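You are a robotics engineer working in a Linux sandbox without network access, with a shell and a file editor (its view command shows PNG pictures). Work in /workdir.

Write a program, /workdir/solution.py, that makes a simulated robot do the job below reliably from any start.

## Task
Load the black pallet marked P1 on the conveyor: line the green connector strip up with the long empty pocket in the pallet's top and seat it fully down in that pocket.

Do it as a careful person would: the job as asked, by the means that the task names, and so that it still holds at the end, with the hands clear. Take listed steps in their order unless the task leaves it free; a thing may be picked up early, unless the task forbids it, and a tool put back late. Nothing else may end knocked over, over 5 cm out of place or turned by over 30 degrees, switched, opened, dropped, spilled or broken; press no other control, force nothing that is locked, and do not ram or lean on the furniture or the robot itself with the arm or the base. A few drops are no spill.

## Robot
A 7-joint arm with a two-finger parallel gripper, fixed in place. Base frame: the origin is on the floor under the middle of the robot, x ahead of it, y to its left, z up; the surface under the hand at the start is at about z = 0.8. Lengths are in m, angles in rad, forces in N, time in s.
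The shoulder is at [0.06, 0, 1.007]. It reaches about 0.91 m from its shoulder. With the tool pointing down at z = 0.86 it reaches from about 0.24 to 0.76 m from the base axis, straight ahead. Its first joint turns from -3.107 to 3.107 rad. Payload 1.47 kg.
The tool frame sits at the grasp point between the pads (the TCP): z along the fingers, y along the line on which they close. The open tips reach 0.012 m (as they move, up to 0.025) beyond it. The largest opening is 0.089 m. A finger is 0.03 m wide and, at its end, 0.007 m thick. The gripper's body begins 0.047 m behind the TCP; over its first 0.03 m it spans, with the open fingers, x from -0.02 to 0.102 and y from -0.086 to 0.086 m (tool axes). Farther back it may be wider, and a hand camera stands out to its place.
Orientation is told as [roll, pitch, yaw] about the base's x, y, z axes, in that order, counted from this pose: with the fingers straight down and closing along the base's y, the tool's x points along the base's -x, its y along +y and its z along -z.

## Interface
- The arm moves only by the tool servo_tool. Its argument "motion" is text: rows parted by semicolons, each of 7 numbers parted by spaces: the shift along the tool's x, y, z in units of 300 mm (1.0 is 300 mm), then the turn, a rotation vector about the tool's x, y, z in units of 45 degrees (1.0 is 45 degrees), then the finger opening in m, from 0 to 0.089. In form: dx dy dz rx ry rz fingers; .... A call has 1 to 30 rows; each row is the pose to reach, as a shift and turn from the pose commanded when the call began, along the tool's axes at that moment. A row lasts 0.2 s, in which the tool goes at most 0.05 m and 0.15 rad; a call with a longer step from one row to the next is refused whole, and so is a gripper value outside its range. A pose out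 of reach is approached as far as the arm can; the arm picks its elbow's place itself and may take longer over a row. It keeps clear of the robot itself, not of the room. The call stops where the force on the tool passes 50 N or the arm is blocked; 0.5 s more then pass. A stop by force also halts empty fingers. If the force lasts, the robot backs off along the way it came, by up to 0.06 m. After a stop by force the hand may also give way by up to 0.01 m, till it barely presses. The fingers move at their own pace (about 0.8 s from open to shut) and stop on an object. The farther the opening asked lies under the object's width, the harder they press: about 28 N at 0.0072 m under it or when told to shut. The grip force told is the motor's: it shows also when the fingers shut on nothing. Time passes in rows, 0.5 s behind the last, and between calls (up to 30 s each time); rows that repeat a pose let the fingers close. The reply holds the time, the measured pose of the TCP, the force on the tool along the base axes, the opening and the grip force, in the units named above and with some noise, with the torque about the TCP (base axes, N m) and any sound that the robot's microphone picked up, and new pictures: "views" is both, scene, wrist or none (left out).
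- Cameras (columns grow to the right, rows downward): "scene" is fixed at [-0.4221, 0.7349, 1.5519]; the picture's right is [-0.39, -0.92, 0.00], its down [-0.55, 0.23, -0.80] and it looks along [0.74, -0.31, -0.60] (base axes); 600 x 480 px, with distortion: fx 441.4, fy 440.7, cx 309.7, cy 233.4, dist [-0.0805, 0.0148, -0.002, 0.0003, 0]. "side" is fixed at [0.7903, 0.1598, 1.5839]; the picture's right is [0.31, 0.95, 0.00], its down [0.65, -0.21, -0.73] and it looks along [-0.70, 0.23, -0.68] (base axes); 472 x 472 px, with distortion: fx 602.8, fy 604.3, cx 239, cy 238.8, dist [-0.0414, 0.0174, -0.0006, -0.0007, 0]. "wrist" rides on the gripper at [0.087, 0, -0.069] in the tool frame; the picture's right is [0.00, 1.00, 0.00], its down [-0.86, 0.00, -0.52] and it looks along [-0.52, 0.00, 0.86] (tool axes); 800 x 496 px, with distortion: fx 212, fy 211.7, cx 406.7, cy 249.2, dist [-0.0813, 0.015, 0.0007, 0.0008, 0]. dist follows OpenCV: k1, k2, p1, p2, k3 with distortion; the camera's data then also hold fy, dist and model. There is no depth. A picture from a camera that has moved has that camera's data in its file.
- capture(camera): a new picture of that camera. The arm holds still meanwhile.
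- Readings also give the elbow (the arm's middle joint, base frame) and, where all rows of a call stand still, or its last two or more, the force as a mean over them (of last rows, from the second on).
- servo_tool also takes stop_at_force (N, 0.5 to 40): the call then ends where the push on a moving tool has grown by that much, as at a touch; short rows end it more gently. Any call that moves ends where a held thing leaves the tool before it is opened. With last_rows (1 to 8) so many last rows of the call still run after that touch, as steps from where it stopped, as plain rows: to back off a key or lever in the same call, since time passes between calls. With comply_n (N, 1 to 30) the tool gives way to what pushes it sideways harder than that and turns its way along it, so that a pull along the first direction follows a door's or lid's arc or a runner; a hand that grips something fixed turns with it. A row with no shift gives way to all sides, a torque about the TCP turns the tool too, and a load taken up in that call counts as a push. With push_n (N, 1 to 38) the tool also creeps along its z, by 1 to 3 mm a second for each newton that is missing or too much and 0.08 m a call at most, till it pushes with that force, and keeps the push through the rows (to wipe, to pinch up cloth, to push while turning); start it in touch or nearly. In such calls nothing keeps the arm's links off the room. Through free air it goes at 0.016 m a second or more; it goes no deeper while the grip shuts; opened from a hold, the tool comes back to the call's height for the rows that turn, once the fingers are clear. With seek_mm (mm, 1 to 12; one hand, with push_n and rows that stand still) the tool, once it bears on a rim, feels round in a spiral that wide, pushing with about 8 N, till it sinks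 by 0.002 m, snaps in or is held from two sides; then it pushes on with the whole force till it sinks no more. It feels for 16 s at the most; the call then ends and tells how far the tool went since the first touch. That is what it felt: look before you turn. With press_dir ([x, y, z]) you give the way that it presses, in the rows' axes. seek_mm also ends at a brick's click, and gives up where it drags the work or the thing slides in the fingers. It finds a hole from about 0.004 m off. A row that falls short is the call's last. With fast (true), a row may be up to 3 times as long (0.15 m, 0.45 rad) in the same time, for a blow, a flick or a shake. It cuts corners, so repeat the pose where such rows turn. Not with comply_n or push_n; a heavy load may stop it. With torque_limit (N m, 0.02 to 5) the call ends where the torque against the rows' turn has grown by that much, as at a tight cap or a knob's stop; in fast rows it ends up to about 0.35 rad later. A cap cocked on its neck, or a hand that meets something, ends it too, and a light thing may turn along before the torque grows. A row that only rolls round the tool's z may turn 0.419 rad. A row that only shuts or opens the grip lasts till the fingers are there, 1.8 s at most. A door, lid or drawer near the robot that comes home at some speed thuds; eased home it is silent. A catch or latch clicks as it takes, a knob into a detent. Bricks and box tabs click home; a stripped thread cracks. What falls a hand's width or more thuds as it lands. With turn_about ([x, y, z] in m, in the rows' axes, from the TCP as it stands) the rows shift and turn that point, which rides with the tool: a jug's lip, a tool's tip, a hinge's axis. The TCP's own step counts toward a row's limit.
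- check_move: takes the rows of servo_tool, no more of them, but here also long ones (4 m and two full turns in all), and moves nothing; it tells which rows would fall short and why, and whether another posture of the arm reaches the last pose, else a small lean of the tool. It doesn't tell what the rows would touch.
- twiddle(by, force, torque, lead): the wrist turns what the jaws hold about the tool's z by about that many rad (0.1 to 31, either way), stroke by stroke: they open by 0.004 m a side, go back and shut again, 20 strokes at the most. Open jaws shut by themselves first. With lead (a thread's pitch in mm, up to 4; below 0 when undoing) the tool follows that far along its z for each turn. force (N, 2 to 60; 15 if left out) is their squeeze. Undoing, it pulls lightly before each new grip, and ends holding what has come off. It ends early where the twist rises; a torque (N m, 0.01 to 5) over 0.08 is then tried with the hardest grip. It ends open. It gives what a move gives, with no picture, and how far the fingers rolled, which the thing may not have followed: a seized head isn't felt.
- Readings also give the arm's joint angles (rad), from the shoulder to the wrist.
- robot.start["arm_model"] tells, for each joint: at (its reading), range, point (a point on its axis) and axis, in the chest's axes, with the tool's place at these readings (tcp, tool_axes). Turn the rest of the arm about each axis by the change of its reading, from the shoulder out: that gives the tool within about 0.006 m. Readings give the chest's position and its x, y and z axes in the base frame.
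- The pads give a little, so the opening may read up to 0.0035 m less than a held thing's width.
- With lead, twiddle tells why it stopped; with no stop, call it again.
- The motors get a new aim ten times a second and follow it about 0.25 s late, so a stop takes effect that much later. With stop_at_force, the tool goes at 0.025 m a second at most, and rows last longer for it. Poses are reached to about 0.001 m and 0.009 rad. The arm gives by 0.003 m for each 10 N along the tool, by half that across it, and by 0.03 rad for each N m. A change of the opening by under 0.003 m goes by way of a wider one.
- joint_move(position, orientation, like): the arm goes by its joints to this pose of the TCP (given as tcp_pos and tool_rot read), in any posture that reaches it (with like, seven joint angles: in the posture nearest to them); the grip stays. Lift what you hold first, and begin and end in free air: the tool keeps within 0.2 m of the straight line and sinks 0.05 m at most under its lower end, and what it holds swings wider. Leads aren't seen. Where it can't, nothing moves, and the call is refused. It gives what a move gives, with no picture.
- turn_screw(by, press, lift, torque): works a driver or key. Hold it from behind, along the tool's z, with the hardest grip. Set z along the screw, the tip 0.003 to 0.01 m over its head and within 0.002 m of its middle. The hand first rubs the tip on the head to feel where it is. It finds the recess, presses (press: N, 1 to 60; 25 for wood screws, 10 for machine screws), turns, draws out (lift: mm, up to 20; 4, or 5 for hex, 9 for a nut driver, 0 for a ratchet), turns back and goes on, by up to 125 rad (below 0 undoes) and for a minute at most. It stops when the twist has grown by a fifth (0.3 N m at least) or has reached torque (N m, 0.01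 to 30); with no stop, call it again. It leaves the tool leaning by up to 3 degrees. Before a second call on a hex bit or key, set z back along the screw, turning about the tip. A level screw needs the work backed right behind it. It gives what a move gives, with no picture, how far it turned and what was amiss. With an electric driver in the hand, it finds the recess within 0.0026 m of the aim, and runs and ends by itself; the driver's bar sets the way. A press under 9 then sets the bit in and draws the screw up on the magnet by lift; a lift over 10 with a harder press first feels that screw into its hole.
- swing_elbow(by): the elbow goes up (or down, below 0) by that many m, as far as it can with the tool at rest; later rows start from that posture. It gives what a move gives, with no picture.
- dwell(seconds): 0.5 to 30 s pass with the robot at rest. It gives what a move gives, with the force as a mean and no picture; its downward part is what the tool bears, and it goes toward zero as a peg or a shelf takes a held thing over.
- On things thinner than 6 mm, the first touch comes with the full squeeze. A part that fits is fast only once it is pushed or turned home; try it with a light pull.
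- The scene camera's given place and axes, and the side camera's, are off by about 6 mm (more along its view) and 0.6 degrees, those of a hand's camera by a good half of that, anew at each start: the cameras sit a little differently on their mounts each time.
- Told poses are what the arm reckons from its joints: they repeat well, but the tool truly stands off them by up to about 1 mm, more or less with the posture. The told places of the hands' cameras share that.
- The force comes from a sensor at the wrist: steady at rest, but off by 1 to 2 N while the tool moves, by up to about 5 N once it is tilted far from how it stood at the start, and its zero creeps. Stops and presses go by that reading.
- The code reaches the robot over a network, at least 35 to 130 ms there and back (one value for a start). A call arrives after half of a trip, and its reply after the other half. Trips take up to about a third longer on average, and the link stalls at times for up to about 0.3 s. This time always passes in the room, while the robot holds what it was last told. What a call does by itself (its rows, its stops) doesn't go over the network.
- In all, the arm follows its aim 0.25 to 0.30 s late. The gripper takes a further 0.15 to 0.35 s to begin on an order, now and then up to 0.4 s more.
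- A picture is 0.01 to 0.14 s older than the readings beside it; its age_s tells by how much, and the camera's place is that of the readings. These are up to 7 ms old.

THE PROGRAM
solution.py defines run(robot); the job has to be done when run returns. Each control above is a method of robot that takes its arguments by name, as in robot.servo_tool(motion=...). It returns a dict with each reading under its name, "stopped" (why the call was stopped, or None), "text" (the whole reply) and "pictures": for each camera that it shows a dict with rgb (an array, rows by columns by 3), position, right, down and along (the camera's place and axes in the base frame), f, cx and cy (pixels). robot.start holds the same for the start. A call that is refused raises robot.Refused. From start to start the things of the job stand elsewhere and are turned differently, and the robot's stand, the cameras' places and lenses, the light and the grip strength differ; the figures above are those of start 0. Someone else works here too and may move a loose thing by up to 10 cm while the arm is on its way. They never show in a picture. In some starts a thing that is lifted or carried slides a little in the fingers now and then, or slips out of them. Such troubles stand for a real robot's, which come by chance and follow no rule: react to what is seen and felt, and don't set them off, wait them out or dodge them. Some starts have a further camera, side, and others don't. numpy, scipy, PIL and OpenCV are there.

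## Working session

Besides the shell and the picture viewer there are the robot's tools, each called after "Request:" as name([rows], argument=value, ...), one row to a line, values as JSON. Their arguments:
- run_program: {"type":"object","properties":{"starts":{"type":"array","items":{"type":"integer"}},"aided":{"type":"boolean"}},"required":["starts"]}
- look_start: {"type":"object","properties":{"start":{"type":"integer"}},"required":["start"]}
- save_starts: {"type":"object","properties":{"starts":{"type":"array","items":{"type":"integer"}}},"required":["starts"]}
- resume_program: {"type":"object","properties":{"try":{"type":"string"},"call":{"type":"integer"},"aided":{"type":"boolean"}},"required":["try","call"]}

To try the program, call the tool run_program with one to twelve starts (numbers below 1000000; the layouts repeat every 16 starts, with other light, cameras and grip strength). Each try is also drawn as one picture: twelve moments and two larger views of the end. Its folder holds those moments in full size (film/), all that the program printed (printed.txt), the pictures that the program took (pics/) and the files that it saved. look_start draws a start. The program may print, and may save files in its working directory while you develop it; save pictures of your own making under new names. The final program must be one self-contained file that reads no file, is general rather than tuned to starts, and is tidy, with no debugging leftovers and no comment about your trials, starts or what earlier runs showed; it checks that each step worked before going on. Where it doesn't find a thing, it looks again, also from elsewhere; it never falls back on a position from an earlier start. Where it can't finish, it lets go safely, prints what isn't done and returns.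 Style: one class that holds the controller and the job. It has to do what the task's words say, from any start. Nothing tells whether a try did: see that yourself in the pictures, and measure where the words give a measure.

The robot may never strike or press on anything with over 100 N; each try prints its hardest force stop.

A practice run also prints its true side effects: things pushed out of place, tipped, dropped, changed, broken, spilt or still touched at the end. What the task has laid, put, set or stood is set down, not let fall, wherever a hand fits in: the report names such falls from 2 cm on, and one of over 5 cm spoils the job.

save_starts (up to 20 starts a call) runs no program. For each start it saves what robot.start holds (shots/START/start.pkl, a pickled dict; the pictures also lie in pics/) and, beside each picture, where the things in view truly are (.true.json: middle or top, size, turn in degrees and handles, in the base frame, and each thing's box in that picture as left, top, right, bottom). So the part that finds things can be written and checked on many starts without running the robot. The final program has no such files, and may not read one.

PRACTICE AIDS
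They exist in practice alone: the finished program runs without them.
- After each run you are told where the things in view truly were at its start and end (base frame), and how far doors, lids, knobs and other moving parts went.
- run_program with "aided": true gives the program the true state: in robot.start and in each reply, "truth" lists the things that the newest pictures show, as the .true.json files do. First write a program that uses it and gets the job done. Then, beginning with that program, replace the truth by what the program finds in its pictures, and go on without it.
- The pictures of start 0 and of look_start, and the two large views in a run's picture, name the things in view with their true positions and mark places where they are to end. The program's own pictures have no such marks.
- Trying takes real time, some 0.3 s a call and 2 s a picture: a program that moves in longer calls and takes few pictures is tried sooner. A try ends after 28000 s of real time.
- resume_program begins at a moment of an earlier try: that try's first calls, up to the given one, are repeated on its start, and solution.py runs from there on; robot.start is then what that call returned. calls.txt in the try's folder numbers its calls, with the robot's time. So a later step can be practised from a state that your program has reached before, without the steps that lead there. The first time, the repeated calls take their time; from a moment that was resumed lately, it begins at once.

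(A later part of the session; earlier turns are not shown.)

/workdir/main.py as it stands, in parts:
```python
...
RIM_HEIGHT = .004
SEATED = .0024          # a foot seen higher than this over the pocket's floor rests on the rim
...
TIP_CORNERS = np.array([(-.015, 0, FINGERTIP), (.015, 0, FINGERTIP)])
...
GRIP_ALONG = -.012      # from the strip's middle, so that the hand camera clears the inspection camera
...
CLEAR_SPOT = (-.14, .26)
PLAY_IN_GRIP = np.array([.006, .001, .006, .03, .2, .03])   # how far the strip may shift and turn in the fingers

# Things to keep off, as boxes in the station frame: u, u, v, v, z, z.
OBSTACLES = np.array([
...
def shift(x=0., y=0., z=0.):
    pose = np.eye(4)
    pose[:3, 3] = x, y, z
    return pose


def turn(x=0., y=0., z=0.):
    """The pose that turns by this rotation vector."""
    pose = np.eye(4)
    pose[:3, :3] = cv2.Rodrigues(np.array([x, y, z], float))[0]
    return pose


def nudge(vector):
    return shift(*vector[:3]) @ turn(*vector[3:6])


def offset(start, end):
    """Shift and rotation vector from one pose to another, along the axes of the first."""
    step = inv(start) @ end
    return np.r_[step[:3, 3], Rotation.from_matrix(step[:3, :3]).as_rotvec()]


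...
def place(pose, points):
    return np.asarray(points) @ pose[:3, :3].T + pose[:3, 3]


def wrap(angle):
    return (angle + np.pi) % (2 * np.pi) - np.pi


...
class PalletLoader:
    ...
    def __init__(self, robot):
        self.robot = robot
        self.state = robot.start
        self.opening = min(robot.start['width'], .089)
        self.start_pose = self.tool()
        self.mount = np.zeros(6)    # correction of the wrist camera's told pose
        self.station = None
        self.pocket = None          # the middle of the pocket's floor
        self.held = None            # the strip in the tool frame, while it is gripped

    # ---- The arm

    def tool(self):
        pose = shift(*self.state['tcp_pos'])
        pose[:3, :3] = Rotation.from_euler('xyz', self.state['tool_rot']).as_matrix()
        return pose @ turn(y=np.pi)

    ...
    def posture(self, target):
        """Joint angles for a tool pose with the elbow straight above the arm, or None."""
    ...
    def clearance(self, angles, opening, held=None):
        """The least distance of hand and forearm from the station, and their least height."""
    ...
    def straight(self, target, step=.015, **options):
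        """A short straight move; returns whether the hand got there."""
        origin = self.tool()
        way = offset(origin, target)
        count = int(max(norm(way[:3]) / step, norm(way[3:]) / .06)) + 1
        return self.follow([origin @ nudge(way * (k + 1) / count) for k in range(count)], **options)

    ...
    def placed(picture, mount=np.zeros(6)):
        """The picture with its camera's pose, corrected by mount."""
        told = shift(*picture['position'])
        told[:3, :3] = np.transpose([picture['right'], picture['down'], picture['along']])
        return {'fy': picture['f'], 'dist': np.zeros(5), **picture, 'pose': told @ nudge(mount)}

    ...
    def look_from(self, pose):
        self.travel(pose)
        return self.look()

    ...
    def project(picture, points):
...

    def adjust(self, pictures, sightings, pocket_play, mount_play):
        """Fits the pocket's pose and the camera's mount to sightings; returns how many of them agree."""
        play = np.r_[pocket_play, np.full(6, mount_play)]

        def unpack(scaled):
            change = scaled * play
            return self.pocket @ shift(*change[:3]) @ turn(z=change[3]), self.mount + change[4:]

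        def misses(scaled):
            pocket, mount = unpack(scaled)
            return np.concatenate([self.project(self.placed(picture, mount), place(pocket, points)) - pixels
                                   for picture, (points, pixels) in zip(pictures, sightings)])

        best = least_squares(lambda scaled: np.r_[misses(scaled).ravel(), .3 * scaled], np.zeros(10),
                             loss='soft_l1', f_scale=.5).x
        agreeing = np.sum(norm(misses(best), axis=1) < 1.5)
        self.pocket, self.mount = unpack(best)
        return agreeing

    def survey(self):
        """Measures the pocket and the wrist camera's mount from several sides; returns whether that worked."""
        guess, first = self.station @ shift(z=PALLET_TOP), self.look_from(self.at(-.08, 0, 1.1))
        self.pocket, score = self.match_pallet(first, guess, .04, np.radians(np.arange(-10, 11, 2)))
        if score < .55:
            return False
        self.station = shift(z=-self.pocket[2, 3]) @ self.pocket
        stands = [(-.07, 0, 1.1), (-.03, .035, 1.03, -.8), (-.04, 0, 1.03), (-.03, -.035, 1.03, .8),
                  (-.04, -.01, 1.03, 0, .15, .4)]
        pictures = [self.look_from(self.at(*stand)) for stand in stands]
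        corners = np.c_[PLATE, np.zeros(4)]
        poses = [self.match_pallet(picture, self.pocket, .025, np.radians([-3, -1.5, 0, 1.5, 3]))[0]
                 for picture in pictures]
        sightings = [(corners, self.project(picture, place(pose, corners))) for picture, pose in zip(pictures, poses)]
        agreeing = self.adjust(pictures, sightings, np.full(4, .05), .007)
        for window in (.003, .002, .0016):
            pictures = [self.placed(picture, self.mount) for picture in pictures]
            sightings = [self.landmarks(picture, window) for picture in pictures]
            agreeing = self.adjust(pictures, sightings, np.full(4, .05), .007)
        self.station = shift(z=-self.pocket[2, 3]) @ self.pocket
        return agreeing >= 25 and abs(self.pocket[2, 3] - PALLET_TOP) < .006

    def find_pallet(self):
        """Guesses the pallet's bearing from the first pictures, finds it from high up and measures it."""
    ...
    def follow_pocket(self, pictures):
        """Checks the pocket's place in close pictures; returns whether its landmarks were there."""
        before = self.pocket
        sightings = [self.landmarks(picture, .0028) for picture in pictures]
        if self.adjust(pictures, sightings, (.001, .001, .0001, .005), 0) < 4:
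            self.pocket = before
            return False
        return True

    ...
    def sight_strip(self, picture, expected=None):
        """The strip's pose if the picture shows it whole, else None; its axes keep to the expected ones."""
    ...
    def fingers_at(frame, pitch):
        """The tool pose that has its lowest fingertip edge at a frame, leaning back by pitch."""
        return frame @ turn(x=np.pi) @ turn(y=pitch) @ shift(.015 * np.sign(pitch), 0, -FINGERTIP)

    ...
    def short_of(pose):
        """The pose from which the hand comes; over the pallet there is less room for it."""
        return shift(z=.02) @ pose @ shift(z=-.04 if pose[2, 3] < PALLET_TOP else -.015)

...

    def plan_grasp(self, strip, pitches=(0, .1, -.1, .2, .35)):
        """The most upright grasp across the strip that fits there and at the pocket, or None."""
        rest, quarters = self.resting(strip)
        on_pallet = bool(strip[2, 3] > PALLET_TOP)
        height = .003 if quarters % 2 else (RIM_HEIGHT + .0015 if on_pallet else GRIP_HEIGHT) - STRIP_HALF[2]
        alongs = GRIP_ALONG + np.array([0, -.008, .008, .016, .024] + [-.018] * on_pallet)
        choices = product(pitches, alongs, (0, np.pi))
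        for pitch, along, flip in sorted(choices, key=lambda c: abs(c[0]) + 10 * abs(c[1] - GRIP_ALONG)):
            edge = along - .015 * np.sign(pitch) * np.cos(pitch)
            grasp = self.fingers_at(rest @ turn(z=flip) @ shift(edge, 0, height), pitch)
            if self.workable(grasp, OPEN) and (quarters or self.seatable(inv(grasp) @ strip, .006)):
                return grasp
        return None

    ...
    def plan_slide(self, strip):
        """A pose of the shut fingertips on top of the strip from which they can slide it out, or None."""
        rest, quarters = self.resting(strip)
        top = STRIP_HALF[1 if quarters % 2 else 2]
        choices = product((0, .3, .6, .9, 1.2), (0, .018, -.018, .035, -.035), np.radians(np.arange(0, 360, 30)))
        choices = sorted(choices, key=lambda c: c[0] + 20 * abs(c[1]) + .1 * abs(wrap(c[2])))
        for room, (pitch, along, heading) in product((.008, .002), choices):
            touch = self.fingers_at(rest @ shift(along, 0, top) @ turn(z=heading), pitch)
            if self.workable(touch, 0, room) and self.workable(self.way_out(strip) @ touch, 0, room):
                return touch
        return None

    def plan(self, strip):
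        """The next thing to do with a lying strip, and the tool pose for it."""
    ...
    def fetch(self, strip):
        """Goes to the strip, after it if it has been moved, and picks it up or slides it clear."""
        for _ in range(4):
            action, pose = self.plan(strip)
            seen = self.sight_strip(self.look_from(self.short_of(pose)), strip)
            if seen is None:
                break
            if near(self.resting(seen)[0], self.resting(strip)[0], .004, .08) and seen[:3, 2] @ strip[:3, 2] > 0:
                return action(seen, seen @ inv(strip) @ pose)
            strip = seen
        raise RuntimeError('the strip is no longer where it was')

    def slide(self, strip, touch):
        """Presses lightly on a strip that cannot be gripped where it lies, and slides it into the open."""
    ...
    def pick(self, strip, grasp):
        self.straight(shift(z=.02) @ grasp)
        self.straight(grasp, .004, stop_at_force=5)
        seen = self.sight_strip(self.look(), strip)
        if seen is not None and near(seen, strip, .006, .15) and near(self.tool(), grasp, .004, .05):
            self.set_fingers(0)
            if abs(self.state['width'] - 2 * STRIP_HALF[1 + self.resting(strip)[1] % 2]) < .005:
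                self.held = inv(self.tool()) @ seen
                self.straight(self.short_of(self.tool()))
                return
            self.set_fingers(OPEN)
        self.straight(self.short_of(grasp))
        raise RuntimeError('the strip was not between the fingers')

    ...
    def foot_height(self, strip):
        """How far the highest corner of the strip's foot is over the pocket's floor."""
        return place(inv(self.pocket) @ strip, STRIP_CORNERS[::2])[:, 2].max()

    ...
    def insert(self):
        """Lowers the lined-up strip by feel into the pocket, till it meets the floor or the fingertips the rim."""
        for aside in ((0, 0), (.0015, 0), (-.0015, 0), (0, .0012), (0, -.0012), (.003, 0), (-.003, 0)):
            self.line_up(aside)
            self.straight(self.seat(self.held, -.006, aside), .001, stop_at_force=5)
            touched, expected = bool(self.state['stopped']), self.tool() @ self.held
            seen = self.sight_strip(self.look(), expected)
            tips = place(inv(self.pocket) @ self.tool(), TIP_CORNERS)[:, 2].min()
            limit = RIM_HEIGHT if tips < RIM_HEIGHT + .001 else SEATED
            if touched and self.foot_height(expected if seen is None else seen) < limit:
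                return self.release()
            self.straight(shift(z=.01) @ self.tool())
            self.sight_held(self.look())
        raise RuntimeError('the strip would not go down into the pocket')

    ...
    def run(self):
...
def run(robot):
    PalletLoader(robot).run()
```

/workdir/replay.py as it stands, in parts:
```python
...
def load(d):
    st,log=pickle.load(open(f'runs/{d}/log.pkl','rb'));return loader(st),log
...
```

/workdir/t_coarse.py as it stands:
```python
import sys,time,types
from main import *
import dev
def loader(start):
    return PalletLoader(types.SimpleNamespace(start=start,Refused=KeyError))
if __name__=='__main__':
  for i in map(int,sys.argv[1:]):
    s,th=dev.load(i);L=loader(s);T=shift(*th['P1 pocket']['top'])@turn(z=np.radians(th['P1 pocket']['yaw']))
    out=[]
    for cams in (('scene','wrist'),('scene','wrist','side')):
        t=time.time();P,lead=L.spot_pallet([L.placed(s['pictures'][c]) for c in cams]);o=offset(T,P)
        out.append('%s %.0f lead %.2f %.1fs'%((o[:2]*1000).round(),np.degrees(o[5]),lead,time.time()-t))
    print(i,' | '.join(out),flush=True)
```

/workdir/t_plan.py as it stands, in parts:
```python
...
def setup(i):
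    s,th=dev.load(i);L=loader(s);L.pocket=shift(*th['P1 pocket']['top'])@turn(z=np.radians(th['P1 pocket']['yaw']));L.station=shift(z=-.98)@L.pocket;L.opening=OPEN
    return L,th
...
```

View /workdir/pics/y.png

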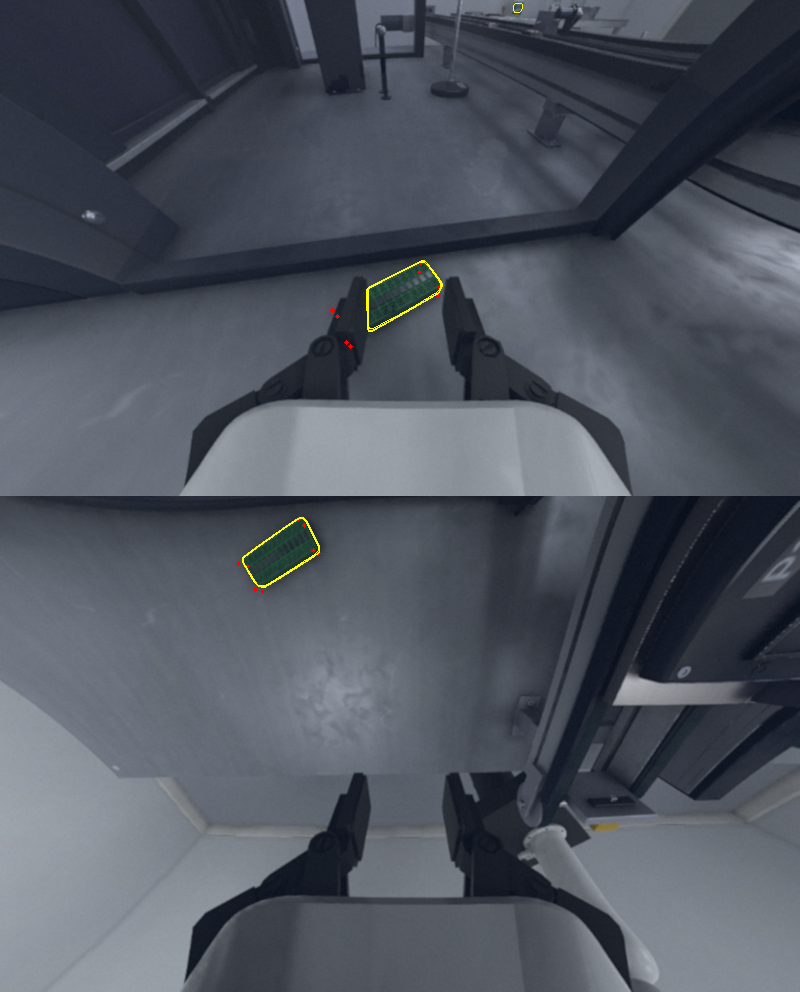

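```bash
cd /workdir && ls runs/019_start321/pics | tr '\n' ' '; cat runs/019_start321/pics/$(ls runs/019_start321/pics | grep wrist.json | sed -n 3p); cat > t_z.py <<'EOF'
from replay import *
import glob
for d in sorted(glob.glob('runs/01[5-8]*')+glob.glob('runs/020*')):
    try: st,log=pickle.load(open(d+'/log.pkl','rb'))
    except Exception as x: continue
    P=None
    for e in log:
        for t in e['reply'].get('truth',[]):
            if t['name']=='P1 pocket': P=t
        if e['stack'] and e['stack'][0]!='find_pallet' and e['pocket'] is not None and P: break
    T=shift(*P['top'])@turn(z=np.radians(P['yaw']));o=offset(T,e['pocket'])
    print(d[5:],P['yaw'],(o[:3]*1000).round(1),np.degrees(o[5]).round(2),'mount',(e['mount'][:3]*1000).round(1),np.degrees(e['mount'][3:]).round(2),flush=True)
    del st,log
EOF
python t_z.py
```

```text
000_scene.json 000_scene.png 000_side.json 000_side.png 000_wrist.json 000_wrist.png 004_wrist.json 004_wrist.png 006_wrist.json 006_wrist.png 009_wrist.json 009_wrist.png 011_wrist.json 011_wrist.png 013_wrist.json 013_wrist.png 016_wrist.json 016_wrist.png 018_wrist.json 018_wrist.png 020_wrist.json 020_wrist.png 021_wrist.json 021_wrist.png 024_wrist.json 024_wrist.png 027_wrist.json 027_wrist.png 036_wrist.json 036_wrist.png 038_wrist.json 038_wrist.png 048_wrist.json 048_wrist.png 052_wrist.json 052_wrist.png 055_wrist.json 055_wrist.png 059_wrist.json 059_wrist.png 062_wrist.json 062_wrist.png 065_wrist.json 065_wrist.png 068_wrist.json 068_wrist.png 070_wrist.json 070_wrist.png 073_wrist.json 073_wrist.png 075_wrist.json 075_wrist.png 077_wrist.json 077_wrist.png 079_wrist.json 079_wrist.png 082_wrist.json 082_wrist.png 084_wrist.json 084_wrist.png 086_wrist.json 086_wrist.png 088_wrist.json 088_wrist.png 091_wrist.json 091_wrist.png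 093_wrist.json 093_wrist.png 095_wrist.json 095_wrist.png 097_wrist.json 097_wrist.png 099_wrist.json 099_wrist.png 102_wrist.json 102_wrist.png 104_wrist.json 104_wrist.png 106_wrist.json 106_wrist.png 108_wrist.json 108_wrist.png 110_wrist.json 110_wrist.png 113_wrist.json 113_wrist.png 115_wrist.json 115_wrist.png 117_wrist.json 117_wrist.png 119_wrist.json 119_wrist.png 121_wrist.json 121_wrist.png 124_wrist.json 124_wrist.png 126_wrist.json 126_wrist.png 132_wrist.json 132_wrist.png 135_wrist.json 135_wrist.png 137_wrist.json 137_wrist.png 140_wrist.json 140_wrist.png 142_wrist.json 142_wrist.png 145_wrist.json 145_wrist.png 149_wrist.json 149_wrist.png 151_wrist.json 151_wrist.png 154_wrist.json 154_wrist.png 156_wrist.json 156_wrist.png 158_wrist.json 158_wrist.png 160_wrist.json 160_wrist.png 163_wrist.json 163_wrist.png 167_wrist.json 167_wrist.png 169_wrist.json 169_wrist.png 171_wrist.json 171_wrist.png 174_wrist.json 174_wrist.png {"position": [0.3378, 0.2867, 1.3929], "right": [0.6487, -0.7611, -0.0032], "down": [-0.7602, -0.648, 0.0473], "along": [-0.038, -0.0282, -0.9989], "f": 212.0, "cx": 406.7, "cy": 249.2, "fy": 211.7, "dist": [-0.0813, 0.015, 0.0007, 0.0008, 0], "model": "radial", "age_s": 0.042}015_start209 45.0 [-0.5 -0.9  0.5] -0.46 mount [ 0.6 -1.4  0.5] [-0.58 -0.39 -0.02]
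015_start210 0.0 [-0.8  0.1  0.5] -0.69 mount [-0.4  3.   1.8] [ 0.32 -0.45  0.59]
015_start211 45.0 [-0.6 -0.4  1. ] -0.2 mount [-0.5  1.1 -2.8] [-0.13  0.06 -0.03]
015_start214 45.0 [ 0.5  0.8 -0.1] -0.1 mount [3.9 0.6 2.3] [ 0.06 -0.17 -0.21]
015_start215 45.0 [-1.   0.2  1. ] -0.25 mount [ 1.3 -2.6  1.7] [-0.54 -0.31 -0.19]
015_start218 45.0 [-0.4  0.6 -0.4] 0.35 mount [-2.6 -0.7  3.7] [-0.13  0.79 -0.38]
015_start221 0.0 [ 0.4  0.  -0.7] 0.01 mount [ 0.3  0.9 -0.4] [-0.15  0.02  0.04]
015_start223 45.0 [-0.9  0.2  0.1] -0.26 mount [ 1.9 -1.7  1.6] [ 0.14 -0.01  0.13]
016_start106 45.0 [-0.3 -0.7  0.4] -0.27 mount [-1.4  0.6  2. ] [-0.21  0.13  0.1 ]
016_start111 45.0 [-1.1 -0.8  0.7] -0.6 mount [-2.4  1.8  0.2] [-0.08 -0.67  0.24]
016_start209 45.0 [-0.6 -1.   0.3] -0.0 mount [-0.2 -1.4  0.8] [-0.57  0.03 -0.31]
016_start211 45.0 [-0.6 -0.5  1.1] 0.11 mount [-0.9  1.4 -3.1] [-0.08  0.28 -0.27]
016_start50 0.0 [ 0.2 -0.9  0.8] 0.07 mount [-2.5  2.9 -3.8] [ 0.17  0.12 -0.27]
016_start52 45.0 [-0.7 -1.1  0.7] -0.53 mount [ 3.3  3.  -2.1] [ 0.23 -0.42  0.46]
016_start61 0.0 [-0.4 -0.4  0.1] -0.86 mount [-0.8 -0.6  9.7] [-0.06 -0.91  0.83]
016_start96 45.0 [ 0.6 -0.7 -1. ] 0.1 mount [ 1.3  1.7 -3. ] [ 0.11  0.3  -0.57]
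017_start224 45.0 [0.2 0.3 0.4] -0.09 mount [-1.1  2.9  1.8] [ 0.33 -0.26 -0.07]
017_start226 0.0 [-0.8 -0.4  0.3] -0.12 mount [ 3.6  0.3 -3.8] [-0.05  0.11  0.12]
017_start227 45.0 [-0.5  1.1 -0.3] 0.04 mount [-0.5  3.9  2.5] [ 0.    0.18 -0.3 ]
017_start230 45.0 [ 1.  -0.6  0.1] 0.33 mount [ 3.3 -1.6 -4.6] [-0.15  0.52 -0.5 ]
017_start231 45.0 [ 0.6 -0.2  0.2] -0.65 mount [0.9 1.8 6.5] [ 0.24 -0.48 -0.08]
017_start237 0.0 [ 0.6 -0.7 -0.1] -0.31 mount [-1.2  0.6  0.7] [-0.34  0.03  0.45]
017_start239 45.0 [-0.2  0.7  0.8] -0.24 mount [-2.8  0.6 -3.6] [-0.05  0.31 -0.01]
017_start61 0.0 [-0.2 -0.4 -0.3] -0.17 mount [-2. -1. 10.] [-0.08 -0.29  0.35]
018_start240 45.0 [ 0.9 -0.  -0.2] 0.01 mount [-2.9  3.5 -3.4] [0.15 0.23 0.08]
018_start242 0.0 [-0.4 -0.   1.1] -0.15 mount [ 2.2 -0.2  5.8] [ 0.3  -0.16  0.02]
018_start243 45.0 [0.5 0.  1.2] -0.09 mount [ 0.6 -4.7 -4. ] [ 0.03 -0.35  0.15]
018_start246 45.0 [ 0.6  0.1 -0.4] 0.09 mount [-2.3  2.  -0.7] [ 0.05 -0.02  0.14]
018_start253 0.0 [-0.6 -0.6  0.1] -0.07 mount [ 2.5  2.1 -3.1] [0.09 0.48 0.26]
020_start321 45.0 [-0.3 -2.3 -0.9] -1.17 mount [ 2.2 -2.  -4.9] [ 0.01 -0.74  1.15]
```

```bash
cd /workdir && cat > offline.py <<'EOF'
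from replay import *
import json
from PIL import Image
def pictures(run):
    out=[]
    for f in sorted(glob.glob(f'runs/{run}/pics/*_wrist.json'))[1:]:
        d=json.load(open(f));d['rgb']=np.array(Image.open(f[:-4]+'png').convert('RGB'));d['name']=f[-14:-11];out.append(d)
    return out
def set_tool(L,T):
    L.state={**L.state,'tcp_pos':T[:3,3],'tool_rot':Rotation.from_matrix((T@turn(y=np.pi))[:3,:3]).as_euler('xyz')}
if __name__=='__main__':
    L,log=load('020_start321');cam=inv(L.tool())@L.placed(L.robot.start['pictures']['wrist'])['pose'];del log
    P=pictures('019_start321');it=iter(P)
    def look(*a):
        p=next(it);set_tool(L,L.placed(p)['pose']@inv(cam));return L.placed(p,L.mount)
    L.look=L.look_from=look
    L.find_pallet();T=shift(.374,.528,.98)@turn(z=np.pi/4)
    def show(): o=offset(T,L.pocket);return 'pocket %s %.2f'%((o[:3]*1000).round(1),np.degrees(o[5]))
    print(show(),L.mount)
    for p in it:
        set_tool(L,L.placed(p)['pose']@inv(cam));pic=L.placed(p,L.mount);n=int(p['name'])
        if n==52: L.held=None;S=L.sight_strip(pic);L.held=inv(L.tool())@S
        if n<=52: continue
        if n>=124: break
        S=L.sight_strip(pic,L.tool()@L.held)
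        if S is None: print(n,None);continue
        L.held=inv(L.tool())@S;o=offset(L.pocket,S);h=L.foot_height(S)
        t=offset(T,L.tool()@turn(x=np.pi))
        if .005<h<.05: L.follow_pocket([pic])
        print(n,'tool',(t[:3]*1000).round(1),np.degrees(t[3:]).round(1),'strip',(o[:3]*1000).round(1),np.degrees(offset(L.pocket,S if S[:3,0]@L.pocket[:3,0]>0 else S@turn(z=np.pi))[3:]).round(1),'foot %.1f'%(h*1000),show(),'held',(L.held[:3,3]*1000).round(1))
EOF
python offline.py
```

```text
pocket [-0.3 -2.3 -1. ] -0.93 [ 0.00179202 -0.00203979 -0.00477292  0.00050083 -0.00973724  0.01726848]
55 tool [-112.5  271.9 -152.6] [  0.4   0.1 123.6] strip [-120.   278.  -185.7] [ -8.  -15.1 -55.5] foot -180.5 pocket [-0.3 -2.3 -1. ] -0.93 held [ 6.4  0.6 34.1]
59 tool [-112.4  271.7  -93.4] [  0.4   0.1 123.6] strip [-123.9  281.1 -113.7] [  0.1  -0.  -55.9] foot -121.1 pocket [-0.3 -2.3 -1. ] -0.93 held [11.4 -0.8 21.4]
62 tool [-67.5 198.2 -90.8] [ 0.1 -0.  -1. ] strip [ -59.1  200.1 -111.3] [-0.4  0.2 -0.7] foot -118.6 pocket [-0.3 -2.3 -1. ] -0.93 held [11.3 -0.7 21.6]
65 tool [-19.8  -2.4  54.7] [-0.1 -0.6 -1.1] strip [-7.3  0.  35.1] [-1.  -1.  -0.9] foot 28.7 pocket [-0.1 -2.1 -1.1] -0.86 held [12.  -0.6 20.7]
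68 tool [-11.7  -3.2  36.4] [0.9 0.1 0.1] strip [ 0.4 -0.2 16.8] [-0.1 -0.3  0.4] foot 9.5 pocket [ 0.1 -1.8 -1. ] -1.01 held [12.  -0.6 20.7]
70 tool [-12.   -3.3  29.8] [0.8 0.1 0.1] strip [ 0.1 -0.6 10.2] [-0.3 -0.3  0.4] foot 3.1 pocket [ 0.1 -1.8 -1. ] -1.01 held [12.2 -0.6 20.6]
73 tool [-12.3  -2.7  39.4] [0.9 0.2 0.1] strip [-0.5 -0.1 19.7] [-0.1 -0.1  0.4] foot 12.3 pocket [-0.  -1.6 -1.1] -0.99 held [12.  -0.6 20.7]
75 tool [-9.8 -2.6 36. ] [ 0.9  0.2 -0.4] strip [ 2.3 -0.1 16.4] [-0.2 -0.2 -0. ] foot 9.0 pocket [-0.4 -2.  -1. ] -1.06 held [12.1 -0.5 20.7]
77 tool [-10.6  -2.7  36.1] [ 1.   0.9 -0.4] strip [ 1.5  0.1 16.3] [-0.   0.5 -0.1] foot 9.2 pocket [-0.2 -2.1 -1.1] -1.05 held [12.1 -0.6 20.7]
79 tool [-11.   -2.6  29.6] [ 1.2  0.1 -0.3] strip [ 1.2  0.4 10.1] [-0.1 -0.4 -0. ] foot 2.9 pocket [-0.2 -2.1 -1.1] -1.05 held [12.1 -0.5 20.6]
82 tool [-10.6  -3.7  39.4] [ 1.2  0.2 -0.3] strip [ 1.6 -0.6 19.8] [ 0.1 -0.2  0.1] foot 12.5 pocket [-0.1 -2.  -1.1] -1.11 held [12.1 -0.5 20.7]
84 tool [-13.8  -2.6  36.9] [ 0.9  0.5 -0.8] strip [-1.7  0.1 17.1] [-0.1  0.2 -0.5] foot 9.8 pocket [-0.  -2.  -1.1] -1.01 held [12.  -0.5 20.7]
86 tool [-13.6  -2.9  35.4] [ 0.9  0.5 -0. ] strip [-1.7 -0.  15.7] [-0.1  0.1  0.2] foot 8.3 pocket [-0.1 -2.1 -1.1] -0.99 held [12.  -0.5 20.7]
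88 tool [-13.6  -2.6  36.7] [ 1.2  0.1 -0. ] strip [-1.5  0.5 17. ] [ 0.3 -0.2  0.3] foot 9.7 pocket [ 0.1 -1.9 -1.1] -1.06 held [12.  -0.6 20.8]
91 tool [-13.3  -2.8  29.8] [ 0.9  0.5 -0.6] strip [-1.5 -0.2 10.2] [-0.4  0.1 -0.3] foot 2.8 pocket [ 0.1 -1.9 -1.1] -1.06 held [12.1 -0.6 20.6]
93 tool [-13.4  -2.8  39.1] [ 0.9  0.6 -0.6] strip [-1.6 -0.1 19.4] [-0.1  0.3 -0.4] foot 12.1 pocket [ 0.  -2.1 -1.1] -0.95 held [12.1 -0.6 20.7]
95 tool [-11.6  -1.2  37.5] [ 0.8 -0.2 -0. ] strip [ 0.4  1.7 17.9] [-0.1 -0.5  0.2] foot 10.8 pocket [ 0.  -2.  -1.1] -0.95 held [12.  -0.5 20.8]
97 tool [-12.1  -1.9  35.3] [ 0.9  0.6 -0. ] strip [-0.3  0.9 15.6] [0.  0.2 0.2] foot 8.3 pocket [-0.2 -2.  -1.1] -1.02 held [12.  -0.6 20.7]
99 tool [-11.8  -2.3  36.1] [ 0.9  0.6 -0.6] strip [ 0.2  0.5 16.4] [-0.1  0.3 -0.4] foot 9.1 pocket [-0.2 -2.1 -1.1] -1.02 held [12.  -0.6 20.7]
102 tool [-11.9  -1.9  29.9] [ 0.8  0.3 -0.1] strip [ 0.4  1.  10.5] [-0.3 -0.3  0.1] foot 3.2 pocket [-0.2 -2.1 -1.1] -1.02 held [12.2 -0.5 20.5]
104 tool [-12.1  -1.7  39.9] [ 0.8  0.3 -0.1] strip [-0.   1.3 20.2] [-0.4 -0.1  0.1] foot 12.9 pocket [ 0.  -2.  -1.1] -0.96 held [12.  -0.5 20.7]
106 tool [-11.8  -4.5  35.8] [ 0.8  0.3 -0.1] strip [ 0.1 -1.7 16.1] [-0.2 -0.1  0.2] foot 8.8 pocket [-0.2 -2.1 -1.1] -1.04 held [12.1 -0.5 20.7]
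108 tool [-12.1  -3.7  29.9] [ 1.2  0.5 -0.6] strip [ 0.1 -0.8 10.3] [-0.1  0.  -0.4] foot 2.9 pocket [-0.2 -2.1 -1.1] -1.04 held [12.2 -0.5 20.5]
110 tool [-12.3  -4.4  39.8] [ 1.2  0.6 -0.6] strip [-0.2 -1.4 20.2] [ 0.1  0.2 -0.4] foot 12.8 pocket [-0. -2. -1.] -0.97 held [12.1 -0.5 20.6]
113 tool [-9.2 -2.6 36. ] [ 0.8  0.3 -0.1] strip [ 2.8  0.2 16.3] [-0.3 -0.1  0.1] foot 8.9 pocket [-0.1 -2.1 -1. ] -0.98 held [12.1 -0.5 20.7]
115 tool [-9.3 -3.  31. ] [ 1.2 -0.4 -0. ] strip [ 3.   0.1 11.6] [-0.3 -1.1  0.1] foot 5.0 pocket [-0.1 -2.1 -1. ] -0.98 held [12.  -0.5 20.5]
117 tool [-9.4 -2.9 40.3] [ 1.3  0.4 -0. ] strip [ 2.6  0.2 20.7] [ 0.1 -0.3  0. ] foot 13.4 pocket [-0.4 -2.  -1.1] -0.92 held [12.  -0.5 20.6]
119 tool [-14.9  -2.8  37.2] [ 0.6  0.5 -0.1] strip [-2.7 -0.1 17.5] [-0.4 -0.2  0. ] foot 10.2 pocket [ 0.2 -2.1 -1.1] -1.00 held [12.  -0.6 20.6]
121 tool [-14.7  -2.9  35.7] [ 1.1  0.8 -0. ] strip [-3.2  0.2 16. ] [0.  0.1 0.1] foot 8.7 pocket [-0.1 -2.1 -1.1] -0.99 held [12.  -0.5 20.6]
```

```bash
cd /workdir && ls runs | sed 's/_start.*//' | sort | uniq -c | tr '\n' ' '; cat > t_sur.py <<'EOF'
import os;os.environ['OMP_NUM_THREADS']=os.environ['OPENBLAS_NUM_THREADS']='1'
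from offline import *
import multiprocessing as mp
cv2.setNumThreads(1)
def one(run):
    n=int(run.split('start')[1]);s,th=dev.load(n%16);L=loader(s)
    T=shift(*th['P1 pocket']['top'])@turn(z=np.radians(th['P1 pocket']['yaw']))
    fs=sorted(glob.glob(f'runs/{run}/pics/*_wrist.json'))[1:]
    z=[json.load(open(f))['position'][2] for f in fs]
    k=next((i for i in range(len(z)-5) if abs(z[i]-1.169)<.01 and abs(z[i+1]-1.169)<.01 and abs(z[i+2]-1.099)<.01 and abs(z[i+4]-1.099)<.01),None)
    if k is None: return None
    P=[]
    for f in fs[k:k+6]:
        d=json.load(open(f));d['rgb']=np.array(Image.open(f[:-4]+'png').convert('RGB'));P.append(d)
    it=iter(P);L.look_from=lambda p:L.placed(next(it),L.mount);L.station=shift(z=-.98)@T
    rec=[];adj=L.adjust
    def a(pics,s,*r): rec.append(s);return adj(pics,s,*r)
    L.adjust=a
    if not L.survey(): return None
    return run,T,[{k:v for k,v in p.items() if k!='rgb'} for p in P[1:]],rec[-1],L.pocket,L.mount
if __name__=='__main__':
    runs=[d[5:] for d in sorted(glob.glob('runs/0*')) if int(d[5:8])>=8]
    with mp.Pool(2) as p: R=[r for r in p.map(one,runs) if r]
    pickle.dump(R,open('sur.pkl','wb'));print(len(runs),len(R))
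EOF
time timeout 570 python t_sur.py
```

```text
      1 003       6 004       1 005       1 006       4 007      12 008       4 009       8 010       8 011      10 012       8 013       8 014       8 015       8 016       8 017       5 018       8 019       1 020 96 85
real	3m23.648s
user	6m32.623s
sys	0m4.345s
```

```bash
cd /workdir && cat > t_sur2.py <<'EOF'
import os;os.environ['OMP_NUM_THREADS']=os.environ['OPENBLAS_NUM_THREADS']='1'
from offline import *
R=pickle.load(open('sur.pkl','rb'));L=PalletLoader
def fit(r,play,w=.3):
    run,T,P,S,pocket,mount=r
    told=[L.placed(p) for p in P];full=np.r_[np.full(4,.05),play]
    def unpack(x): c=x*full;return pocket@shift(*c[:3])@turn(z=c[3]),c[4:]
    def miss(x):
        pk,m=unpack(x);N=nudge(m)
        return np.r_[np.concatenate([L.project({**p,'pose':p['pose']@N},place(pk,a))-b for p,(a,b) in zip(told,S)]).ravel(),w*x]
    return unpack(least_squares(miss,np.zeros(10),loss='soft_l1',f_scale=.5).x)
def rep(name,out):
    E=np.array([offset(r[1],pk) for r,(pk,m) in zip(R,out)]);E=np.c_[E[:,:3]*1000,np.degrees(E[:,5])];M=np.array([m for pk,m in out])*np.repeat([1000,57.3],3)
    print(name,'mean',E.mean(0).round(2),'sd',E.std(0).round(2),'max',abs(E).max(0).round(1),'| mount mean',M.mean(0).round(2),'sd',M.std(0).round(2),flush=True)
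rep('now',[(r[4],r[5]) for r in R])
for t,a in ((.007,.007),(.003,.003),(.003,.0015),(.003,.001),(.003,.0005),(.001,.001)):
    rep((t,a),[fit(r,np.repeat([t,a],3)) for r in R])
EOF
time python t_sur2.py
```

```text
now mean [-0.05 -0.22  0.24 -0.15] sd [0.65 0.64 0.6  0.37] max [1.7 2.3 1.7 1.3] | mount mean [ 0.26  0.64 -0.01 -0.04  0.    0.01] sd [2.23 2.01 4.43 0.22 0.35 0.35]
(0.007, 0.007) mean [-0.05 -0.22  0.24 -0.14] sd [0.65 0.64 0.6  0.31] max [1.7 2.3 1.7 1.1] | mount mean [ 0.25  0.64 -0.   -0.04  0.01  0.01] sd [2.21 2.01 4.43 0.22 0.3  0.3 ]
(0.003, 0.003) mean [-0.05 -0.22  0.24 -0.14] sd [0.65 0.64 0.6  0.25] max [1.7 2.3 1.7 0.9] | mount mean [ 0.25  0.64 -0.   -0.04  0.    0.01] sd [2.19 2.   4.42 0.21 0.22 0.23]
(0.003, 0.0015) mean [-0.05 -0.22  0.23 -0.14] sd [0.65 0.65 0.61 0.24] max [1.7 2.3 1.7 0.7] | mount mean [ 0.25  0.65  0.   -0.03  0.01  0.  ] sd [2.2  1.99 4.43 0.19 0.15 0.17]
(0.003, 0.001) mean [-0.05 -0.22  0.23 -0.14] sd [0.65 0.65 0.61 0.25] max [1.7 2.2 1.7 0.8] | mount mean [ 0.26  0.65  0.   -0.03  0.    0.  ] sd [2.21 1.99 4.43 0.16 0.11 0.13]
(0.003, 0.0005) mean [-0.05 -0.22  0.23 -0.14] sd [0.65 0.65 0.62 0.25] max [1.7 2.2 1.7 0.8] | mount mean [ 0.26  0.67  0.01 -0.03  0.   -0.  ] sd [2.24 1.97 4.43 0.11 0.05 0.06]
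(0.001, 0.001) mean [-0.05 -0.22  0.22 -0.14] sd [0.65 0.64 0.61 0.25] max [1.7 2.2 1.7 0.8] | mount mean [ 0.25  0.64  0.01 -0.03  0.01 -0.  ] sd [2.18 1.97 4.41 0.16 0.12 0.13]
real	0m24.837s
user	0m24.714s
sys	0m0.084s
```

```bash
cd /workdir && cat t_plan.py | head -30; cat > t_reach.py <<'EOF'
from t_plan import *
for i in range(16):
    L,th=setup(i);print(i,round(norm(th['connector strip']['centre'][:2]),3),end='; ')
L,th=setup(10);print();print(np.array(L.robot.start['arm_model']['range']))
for pitch in (.6,.9,1.05,1.2,1.35):
    out=[]
    for r in np.arange(.8,.97,.01):
        p=L.fingers_at(turn(z=2.0)@shift(r,0,.815),pitch);q=L.posture(p)
        out.append('%.2f:%s'%(r,'-' if q is None else '%.2f/%.2f/%.0f'%(q[3],q[5],1000*(L.clearance(q,0)[1]-.8))))
    print(pitch,' '.join(out))
EOF
python t_reach.py
```

```text
from t_coarse import *
np.set_printoptions(suppress=True,linewidth=200)
def setup(i):
    s,th=dev.load(i);L=loader(s);L.pocket=shift(*th['P1 pocket']['top'])@turn(z=np.radians(th['P1 pocket']['yaw']));L.station=shift(z=-.98)@L.pocket;L.opening=OPEN
    return L,th
def brief(L,P):
    Q=inv(L.station)@P;h=np.arctan2(Q[1,0]+Q[0,1],Q[0,0]-Q[1,1]);return 'h %.0f lean %.0f q %s cl %.3f'%(np.degrees(h),np.degrees(np.arccos(min(1,-Q[2,2]))),L.posture(P).round(1),L.clearance(L.posture(P),OPEN)[0])
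if __name__=='__main__':
  for i in range(16):
    L,th=setup(i);S=th['connector strip'];G=shift(*S['centre'])@turn(z=np.radians(S['yaw']))
    if G[:3,0]@G[:3,3]<0: G=G@turn(z=np.pi)
    t=time.time();a,P=L.plan(G);print(i,a.__name__,brief(L,P),(offset(G,P)[0]*1000).round(),'%.1fs'%(time.time()-t),'start',(L.posture(L.tool())-L.state['joint angles']).round(1))
0 0.661; 1 0.769; 2 0.631; 3 0.632; 4 0.589; 5 0.513; 6 0.662; 7 0.523; 8 0.593; 9 0.427; 10 0.795; 11 0.747; 12 0.599; 13 0.715; 14 0.622; 15 0.472; 
[[-3.05433  3.05433]
 [-2.02458  2.05949]
 [-3.05433  3.05433]
 [-0.05236  3.15905]
 [-3.05433  3.05433]
 [-1.65806  3.10669]
 [-3.05433  3.05433]]
0.6 0.80:0.96/0.49/15 0.81:0.84/0.55/15 0.82:0.66/0.63/15 0.83:- 0.84:- 0.85:- 0.86:- 0.87:- 0.88:- 0.89:- 0.90:- 0.91:- 0.92:- 0.93:- 0.94:- 0.95:- 0.96:-
0.9 0.80:- 0.81:1.18/0.00/15 0.82:1.13/0.02/15 0.83:1.06/0.05/15 0.84:0.98/0.08/15 0.85:0.87/0.13/15 0.86:0.72/0.20/15 0.87:- 0.88:- 0.89:- 0.90:- 0.91:- 0.92:- 0.93:- 0.94:- 0.95:- 0.96:-
1.05 0.80:1.37/-0.34/15 0.81:1.29/-0.31/15 0.82:1.21/-0.27/15 0.83:1.09/-0.22/15 0.84:- 0.85:- 0.86:- 0.87:- 0.88:- 0.89:- 0.90:- 0.91:- 0.92:- 0.93:- 0.94:- 0.95:- 0.96:-
1.2 0.80:1.38/-0.57/-12 0.81:1.31/-0.53/-12 0.82:1.24/-0.50/-13 0.83:1.16/-0.46/-13 0.84:1.07/-0.42/-14 0.85:0.97/-0.37/-15 0.86:0.84/-0.31/-16 0.87:- 0.88:- 0.89:- 0.90:- 0.91:- 0.92:- 0.93:- 0.94:- 0.95:- 0.96:-
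1.35 0.80:1.32/-0.76/-53 0.81:1.25/-0.72/-53 0.82:1.18/-0.68/-53 0.83:1.09/-0.64/-54 0.84:1.00/-0.60/-54 0.85:0.89/-0.54/-55 0.86:0.74/-0.47/-56 0.87:- 0.88:- 0.89:- 0.90:- 0.91:- 0.92:- 0.93:- 0.94:- 0.95:- 0.96:-
```

```bash
cd /workdir && cat > t_reach.py <<'EOF'
from t_plan import *
L,th=setup(10)
for pitch in (.6,.75,.9,1.05,1.2):
  for h in (0,15,30,45,60):
    out=[]
    for r in np.arange(.82,.95,.01):
        p=L.fingers_at(turn(z=2.0)@shift(r,0,.815)@turn(z=np.radians(h)),pitch);q=L.posture(p)
        if q is not None: out=['%.2f: q4 %.2f q5 %.2f q6 %.2f q7 %.2f low %.0f'%(r,q[3],q[4],q[5],q[6],1000*(L.clearance(q,0)[1]-.8))]+out
    print(pitch,h,out[:3])
EOF
python t_reach.py
```

```text
0.6 0 ['0.82: q4 0.66 q5 -0.07 q6 0.63 q7 0.11 low 15']
0.6 15 ['0.82: q4 0.59 q5 0.20 q6 0.68 q7 -0.34 low 15']
0.6 30 []
0.6 45 []
0.6 60 []
0.75 0 ['0.85: q4 0.50 q5 -0.10 q6 0.50 q7 0.13 low 15', '0.84: q4 0.76 q5 -0.12 q6 0.38 q7 0.16 low 15', '0.83: q4 0.91 q5 -0.14 q6 0.32 q7 0.18 low 15']
0.75 15 ['0.84: q4 0.71 q5 0.34 q6 0.45 q7 -0.47 low 15', '0.83: q4 0.86 q5 0.39 q6 0.38 q7 -0.52 low 15', '0.82: q4 0.97 q5 0.44 q6 0.33 q7 -0.56 low 15']
0.75 30 ['0.83: q4 0.63 q5 0.61 q6 0.63 q7 -0.91 low 15', '0.82: q4 0.80 q5 0.67 q6 0.57 q7 -0.98 low 15']
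0.75 45 []
0.75 60 []
0.9 0 ['0.86: q4 0.72 q5 -0.22 q6 0.20 q7 0.25 low 15', '0.85: q4 0.87 q5 -0.29 q6 0.13 q7 0.32 low 15', '0.84: q4 0.98 q5 -0.37 q6 0.08 q7 0.40 low 15']
0.9 15 ['0.86: q4 0.64 q5 0.56 q6 0.30 q7 -0.67 low 15', '0.85: q4 0.80 q5 0.67 q6 0.24 q7 -0.78 low 15', '0.84: q4 0.91 q5 0.78 q6 0.20 q7 -0.88 low 15']
0.9 30 ['0.85: q4 0.54 q5 0.83 q6 0.56 q7 -1.10 low 15', '0.84: q4 0.74 q5 0.94 q6 0.50 q7 -1.21 low 15', '0.83: q4 0.86 q5 1.01 q6 0.47 q7 -1.29 low 15']
0.9 45 ['0.82: q4 0.64 q5 0.97 q6 0.79 q7 -1.42 low 15']
0.9 60 []
1.05 0 ['0.83: q4 1.09 q5 0.69 q6 -0.22 q7 -0.60 low 15', '0.82: q4 1.21 q5 0.47 q6 -0.27 q7 -0.39 low 15']
1.05 15 ['0.87: q4 0.58 q5 0.98 q6 0.19 q7 -1.06 low 15', '0.86: q4 0.72 q5 1.18 q6 0.15 q7 -1.26 low 15', '0.85: q4 0.81 q5 1.34 q6 0.14 q7 -1.42 low 15']
1.05 30 ['0.86: q4 0.56 q5 1.17 q6 0.49 q7 -1.40 low 15', '0.85: q4 0.73 q5 1.29 q6 0.46 q7 -1.54 low 15', '0.84: q4 0.85 q5 1.38 q6 0.45 q7 -1.63 low 15']
1.05 45 ['0.83: q4 0.63 q5 1.21 q6 0.78 q7 -1.62 low 15', '0.82: q4 0.79 q5 1.28 q6 0.76 q7 -1.70 low 15']
1.05 60 []
1.2 0 ['0.86: q4 0.84 q5 0.41 q6 -0.31 q7 -0.35 low -16', '0.85: q4 0.97 q5 0.32 q6 -0.37 q7 -0.25 low -15', '0.84: q4 1.07 q5 0.27 q6 -0.42 q7 -0.21 low -14']
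1.2 15 ['0.87: q4 0.54 q5 1.68 q6 0.15 q7 -1.74 low 12', '0.86: q4 0.68 q5 1.90 q6 0.17 q7 -1.97 low 12', '0.85: q4 0.78 q5 2.06 q6 0.18 q7 -2.13 low 12']
1.2 30 ['0.87: q4 0.47 q5 1.47 q6 0.49 q7 -1.66 low 12', '0.86: q4 0.68 q5 1.61 q6 0.49 q7 -1.83 low 12', '0.85: q4 0.81 q5 1.70 q6 0.49 q7 -1.93 low 12']
1.2 45 ['0.84: q4 0.54 q5 1.42 q6 0.82 q7 -1.77 low 12', '0.83: q4 0.73 q5 1.49 q6 0.81 q7 -1.87 low 12', '0.82: q4 0.86 q5 1.54 q6 0.81 q7 -1.94 low 12']
1.2 60 []
```

```bash
cd /workdir && python - <<'EOF'
s=open('main.py').read()
def rep(a,b,n=1):
    global s
    assert s.count(a)==n,(a,s.count(a));s=s.replace(a,b)
rep("""PLAY_IN_GRIP = np.array([.006, .001, .006, .03, .2, .03])   # how far the strip may shift and turn in the fingers
""","""PLAY_IN_GRIP = np.array([.006, .001, .006, .03, .2, .03])   # how far the strip may shift and turn in the fingers
PLAY_IN_MOUNT = np.repeat([.003, .002], 3)                  # and the wrist camera on its mount
""")
rep('''    def adjust(self, pictures, sightings, pocket_play, mount_play):
        """Fits the pocket's pose and the camera's mount to sightings; returns how many of them agree."""
        play = np.r_[pocket_play, np.full(6, mount_play)]

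        def unpack(scaled):
            change = scaled * play
            return self.pocket @ shift(*change[:3]) @ turn(z=change[3]), self.mount + change[4:]
''','''    def adjust(self, pictures, sightings, play=.05, with_mount=True):
        """Fits the pocket's pose and the camera's mount to sightings; returns how many of them agree."""
        def unpack(scaled):
            change = scaled[:4] * play
            mount = scaled[4:] * PLAY_IN_MOUNT if with_mount else self.mount
            return self.pocket @ shift(*change[:3]) @ turn(z=change[3]), mount
''')
rep("self.adjust(pictures, sightings, np.full(4, .05), .007)","self.adjust(pictures, sightings)",2)
rep("self.adjust(pictures, sightings, (.001, .001, .0001, .005), 0)","self.adjust(pictures, sightings, (.001, .001, .0001, .005), with_mount=False)")
rep("""        self.held = None            # the strip in the tool frame, while it is gripped
""","""        self.held = None            # the strip in the tool frame, while it is gripped
        self.approaches = 0         # since the strip was last gripped
        self.random = np.random.default_rng(0)
""")
rep('''    def plan_grasp(self,''','''    def ranked(self, choices, cost):
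        """The choices by rising cost; after fruitless approaches they are shuffled, so that others get a turn."""
        spread = .2 * np.clip(self.approaches - 3, 0, 5)
        return sorted(choices, key=lambda choice: cost(*choice) + spread * self.random.random())

    def plan_grasp(self,''')
rep('''        choices = product(pitches, alongs, (0, np.pi))
        for pitch, along, flip in sorted(choices, key=lambda c: abs(c[0]) + 10 * abs(c[1] - GRIP_ALONG)):
''','''        choices = self.ranked(product(pitches, alongs, (0, np.pi)),
                              lambda pitch, along, _: abs(pitch) + 10 * abs(along - GRIP_ALONG))
        for pitch, along, flip in choices:
''')
rep('''        choices = sorted(choices, key=lambda c: c[0] + 20 * abs(c[1]) + .1 * abs(wrap(c[2])))
''','''        choices = self.ranked(choices, lambda pitch, along, heading: pitch + 20 * abs(along) + .1 * abs(wrap(heading)))
''')
rep('''        for _ in range(4):
            action, pose = self.plan(strip)
            seen = self.sight_strip(self.look_from(self.short_of(pose)), strip)
            if seen is None:
                break
''','''        self.approaches += 1
        for _ in range(4):
            action, pose = self.plan(strip)
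            seen = self.sight_strip(self.look_from(self.short_of(pose)), strip)
            if seen is None and action == self.slide:       # a finger may hide it, and the slide goes by feel
                return self.slide(strip, pose)
            if seen is None:
                break
''')
rep('''                self.held = inv(self.tool()) @ seen
                self.straight(self.short_of(self.tool()))
''','''                self.held, self.approaches = inv(self.tool()) @ seen, 0
                self.straight(self.short_of(self.tool()))
''')
rep("(0, -.0012), (.003, 0), (-.003, 0)):","(0, -.0012), (.003, 0), (-.003, 0), (0, 0)):")
rep('''            tips = place(inv(self.pocket) @ self.tool(), TIP_CORNERS)[:, 2].min()
            limit = RIM_HEIGHT if tips < RIM_HEIGHT + .001 else SEATED
            if touched and self.foot_height(expected if seen is None else seen) < limit:
''','''            if touched and self.foot_height(expected if seen is None else seen) < RIM_HEIGHT - .0005:
''')
open('main.py','w').write(s)
EOF
awk 'length>120' main.py; python -m py_compile main.py; cat t_ins.py; cat main.py tracer.py > solution.py
```

```text
from replay import *
for d in sorted(x.split('/')[1] for p in sys.argv[1:] for x in glob.glob(f'runs/{p}*/log.pkl')):
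    L,log=load(d);out=[]
    for k,e in enumerate(log):
        if e['kind']=='servo_tool' and 'insert' in e['stack'] and 'stop_at_force' in e['kw'] and log[k+1]['kind']=='capture':
            c=log[k+1];pic=use(L,c);S=truth(c);exp=L.tool()@L.held;seen=L.sight_strip(pic,exp)
            tips=place(inv(L.pocket)@L.tool(),[(x,0,FINGERTIP) for x in (-.015,.015)])[:,2]*1e3
            Q=offset(L.pocket@turn(x=np.pi),L.tool())
            out.append('   call %d stop %s exp %.1f seen %s true z %.1f tilt %s tips %s lean %.0f F %s'%(k+1,bool(e['reply']['stopped']),L.foot_height(exp)*1e3,seen is not None and round(L.foot_height(seen)*1e3,1),S['foot_top_z'][0]*1e3-980,S['tilt'],tips.round(1),np.degrees(Q[4]),e['reply']['force']))
    print(d);print('\n'.join(out))
```

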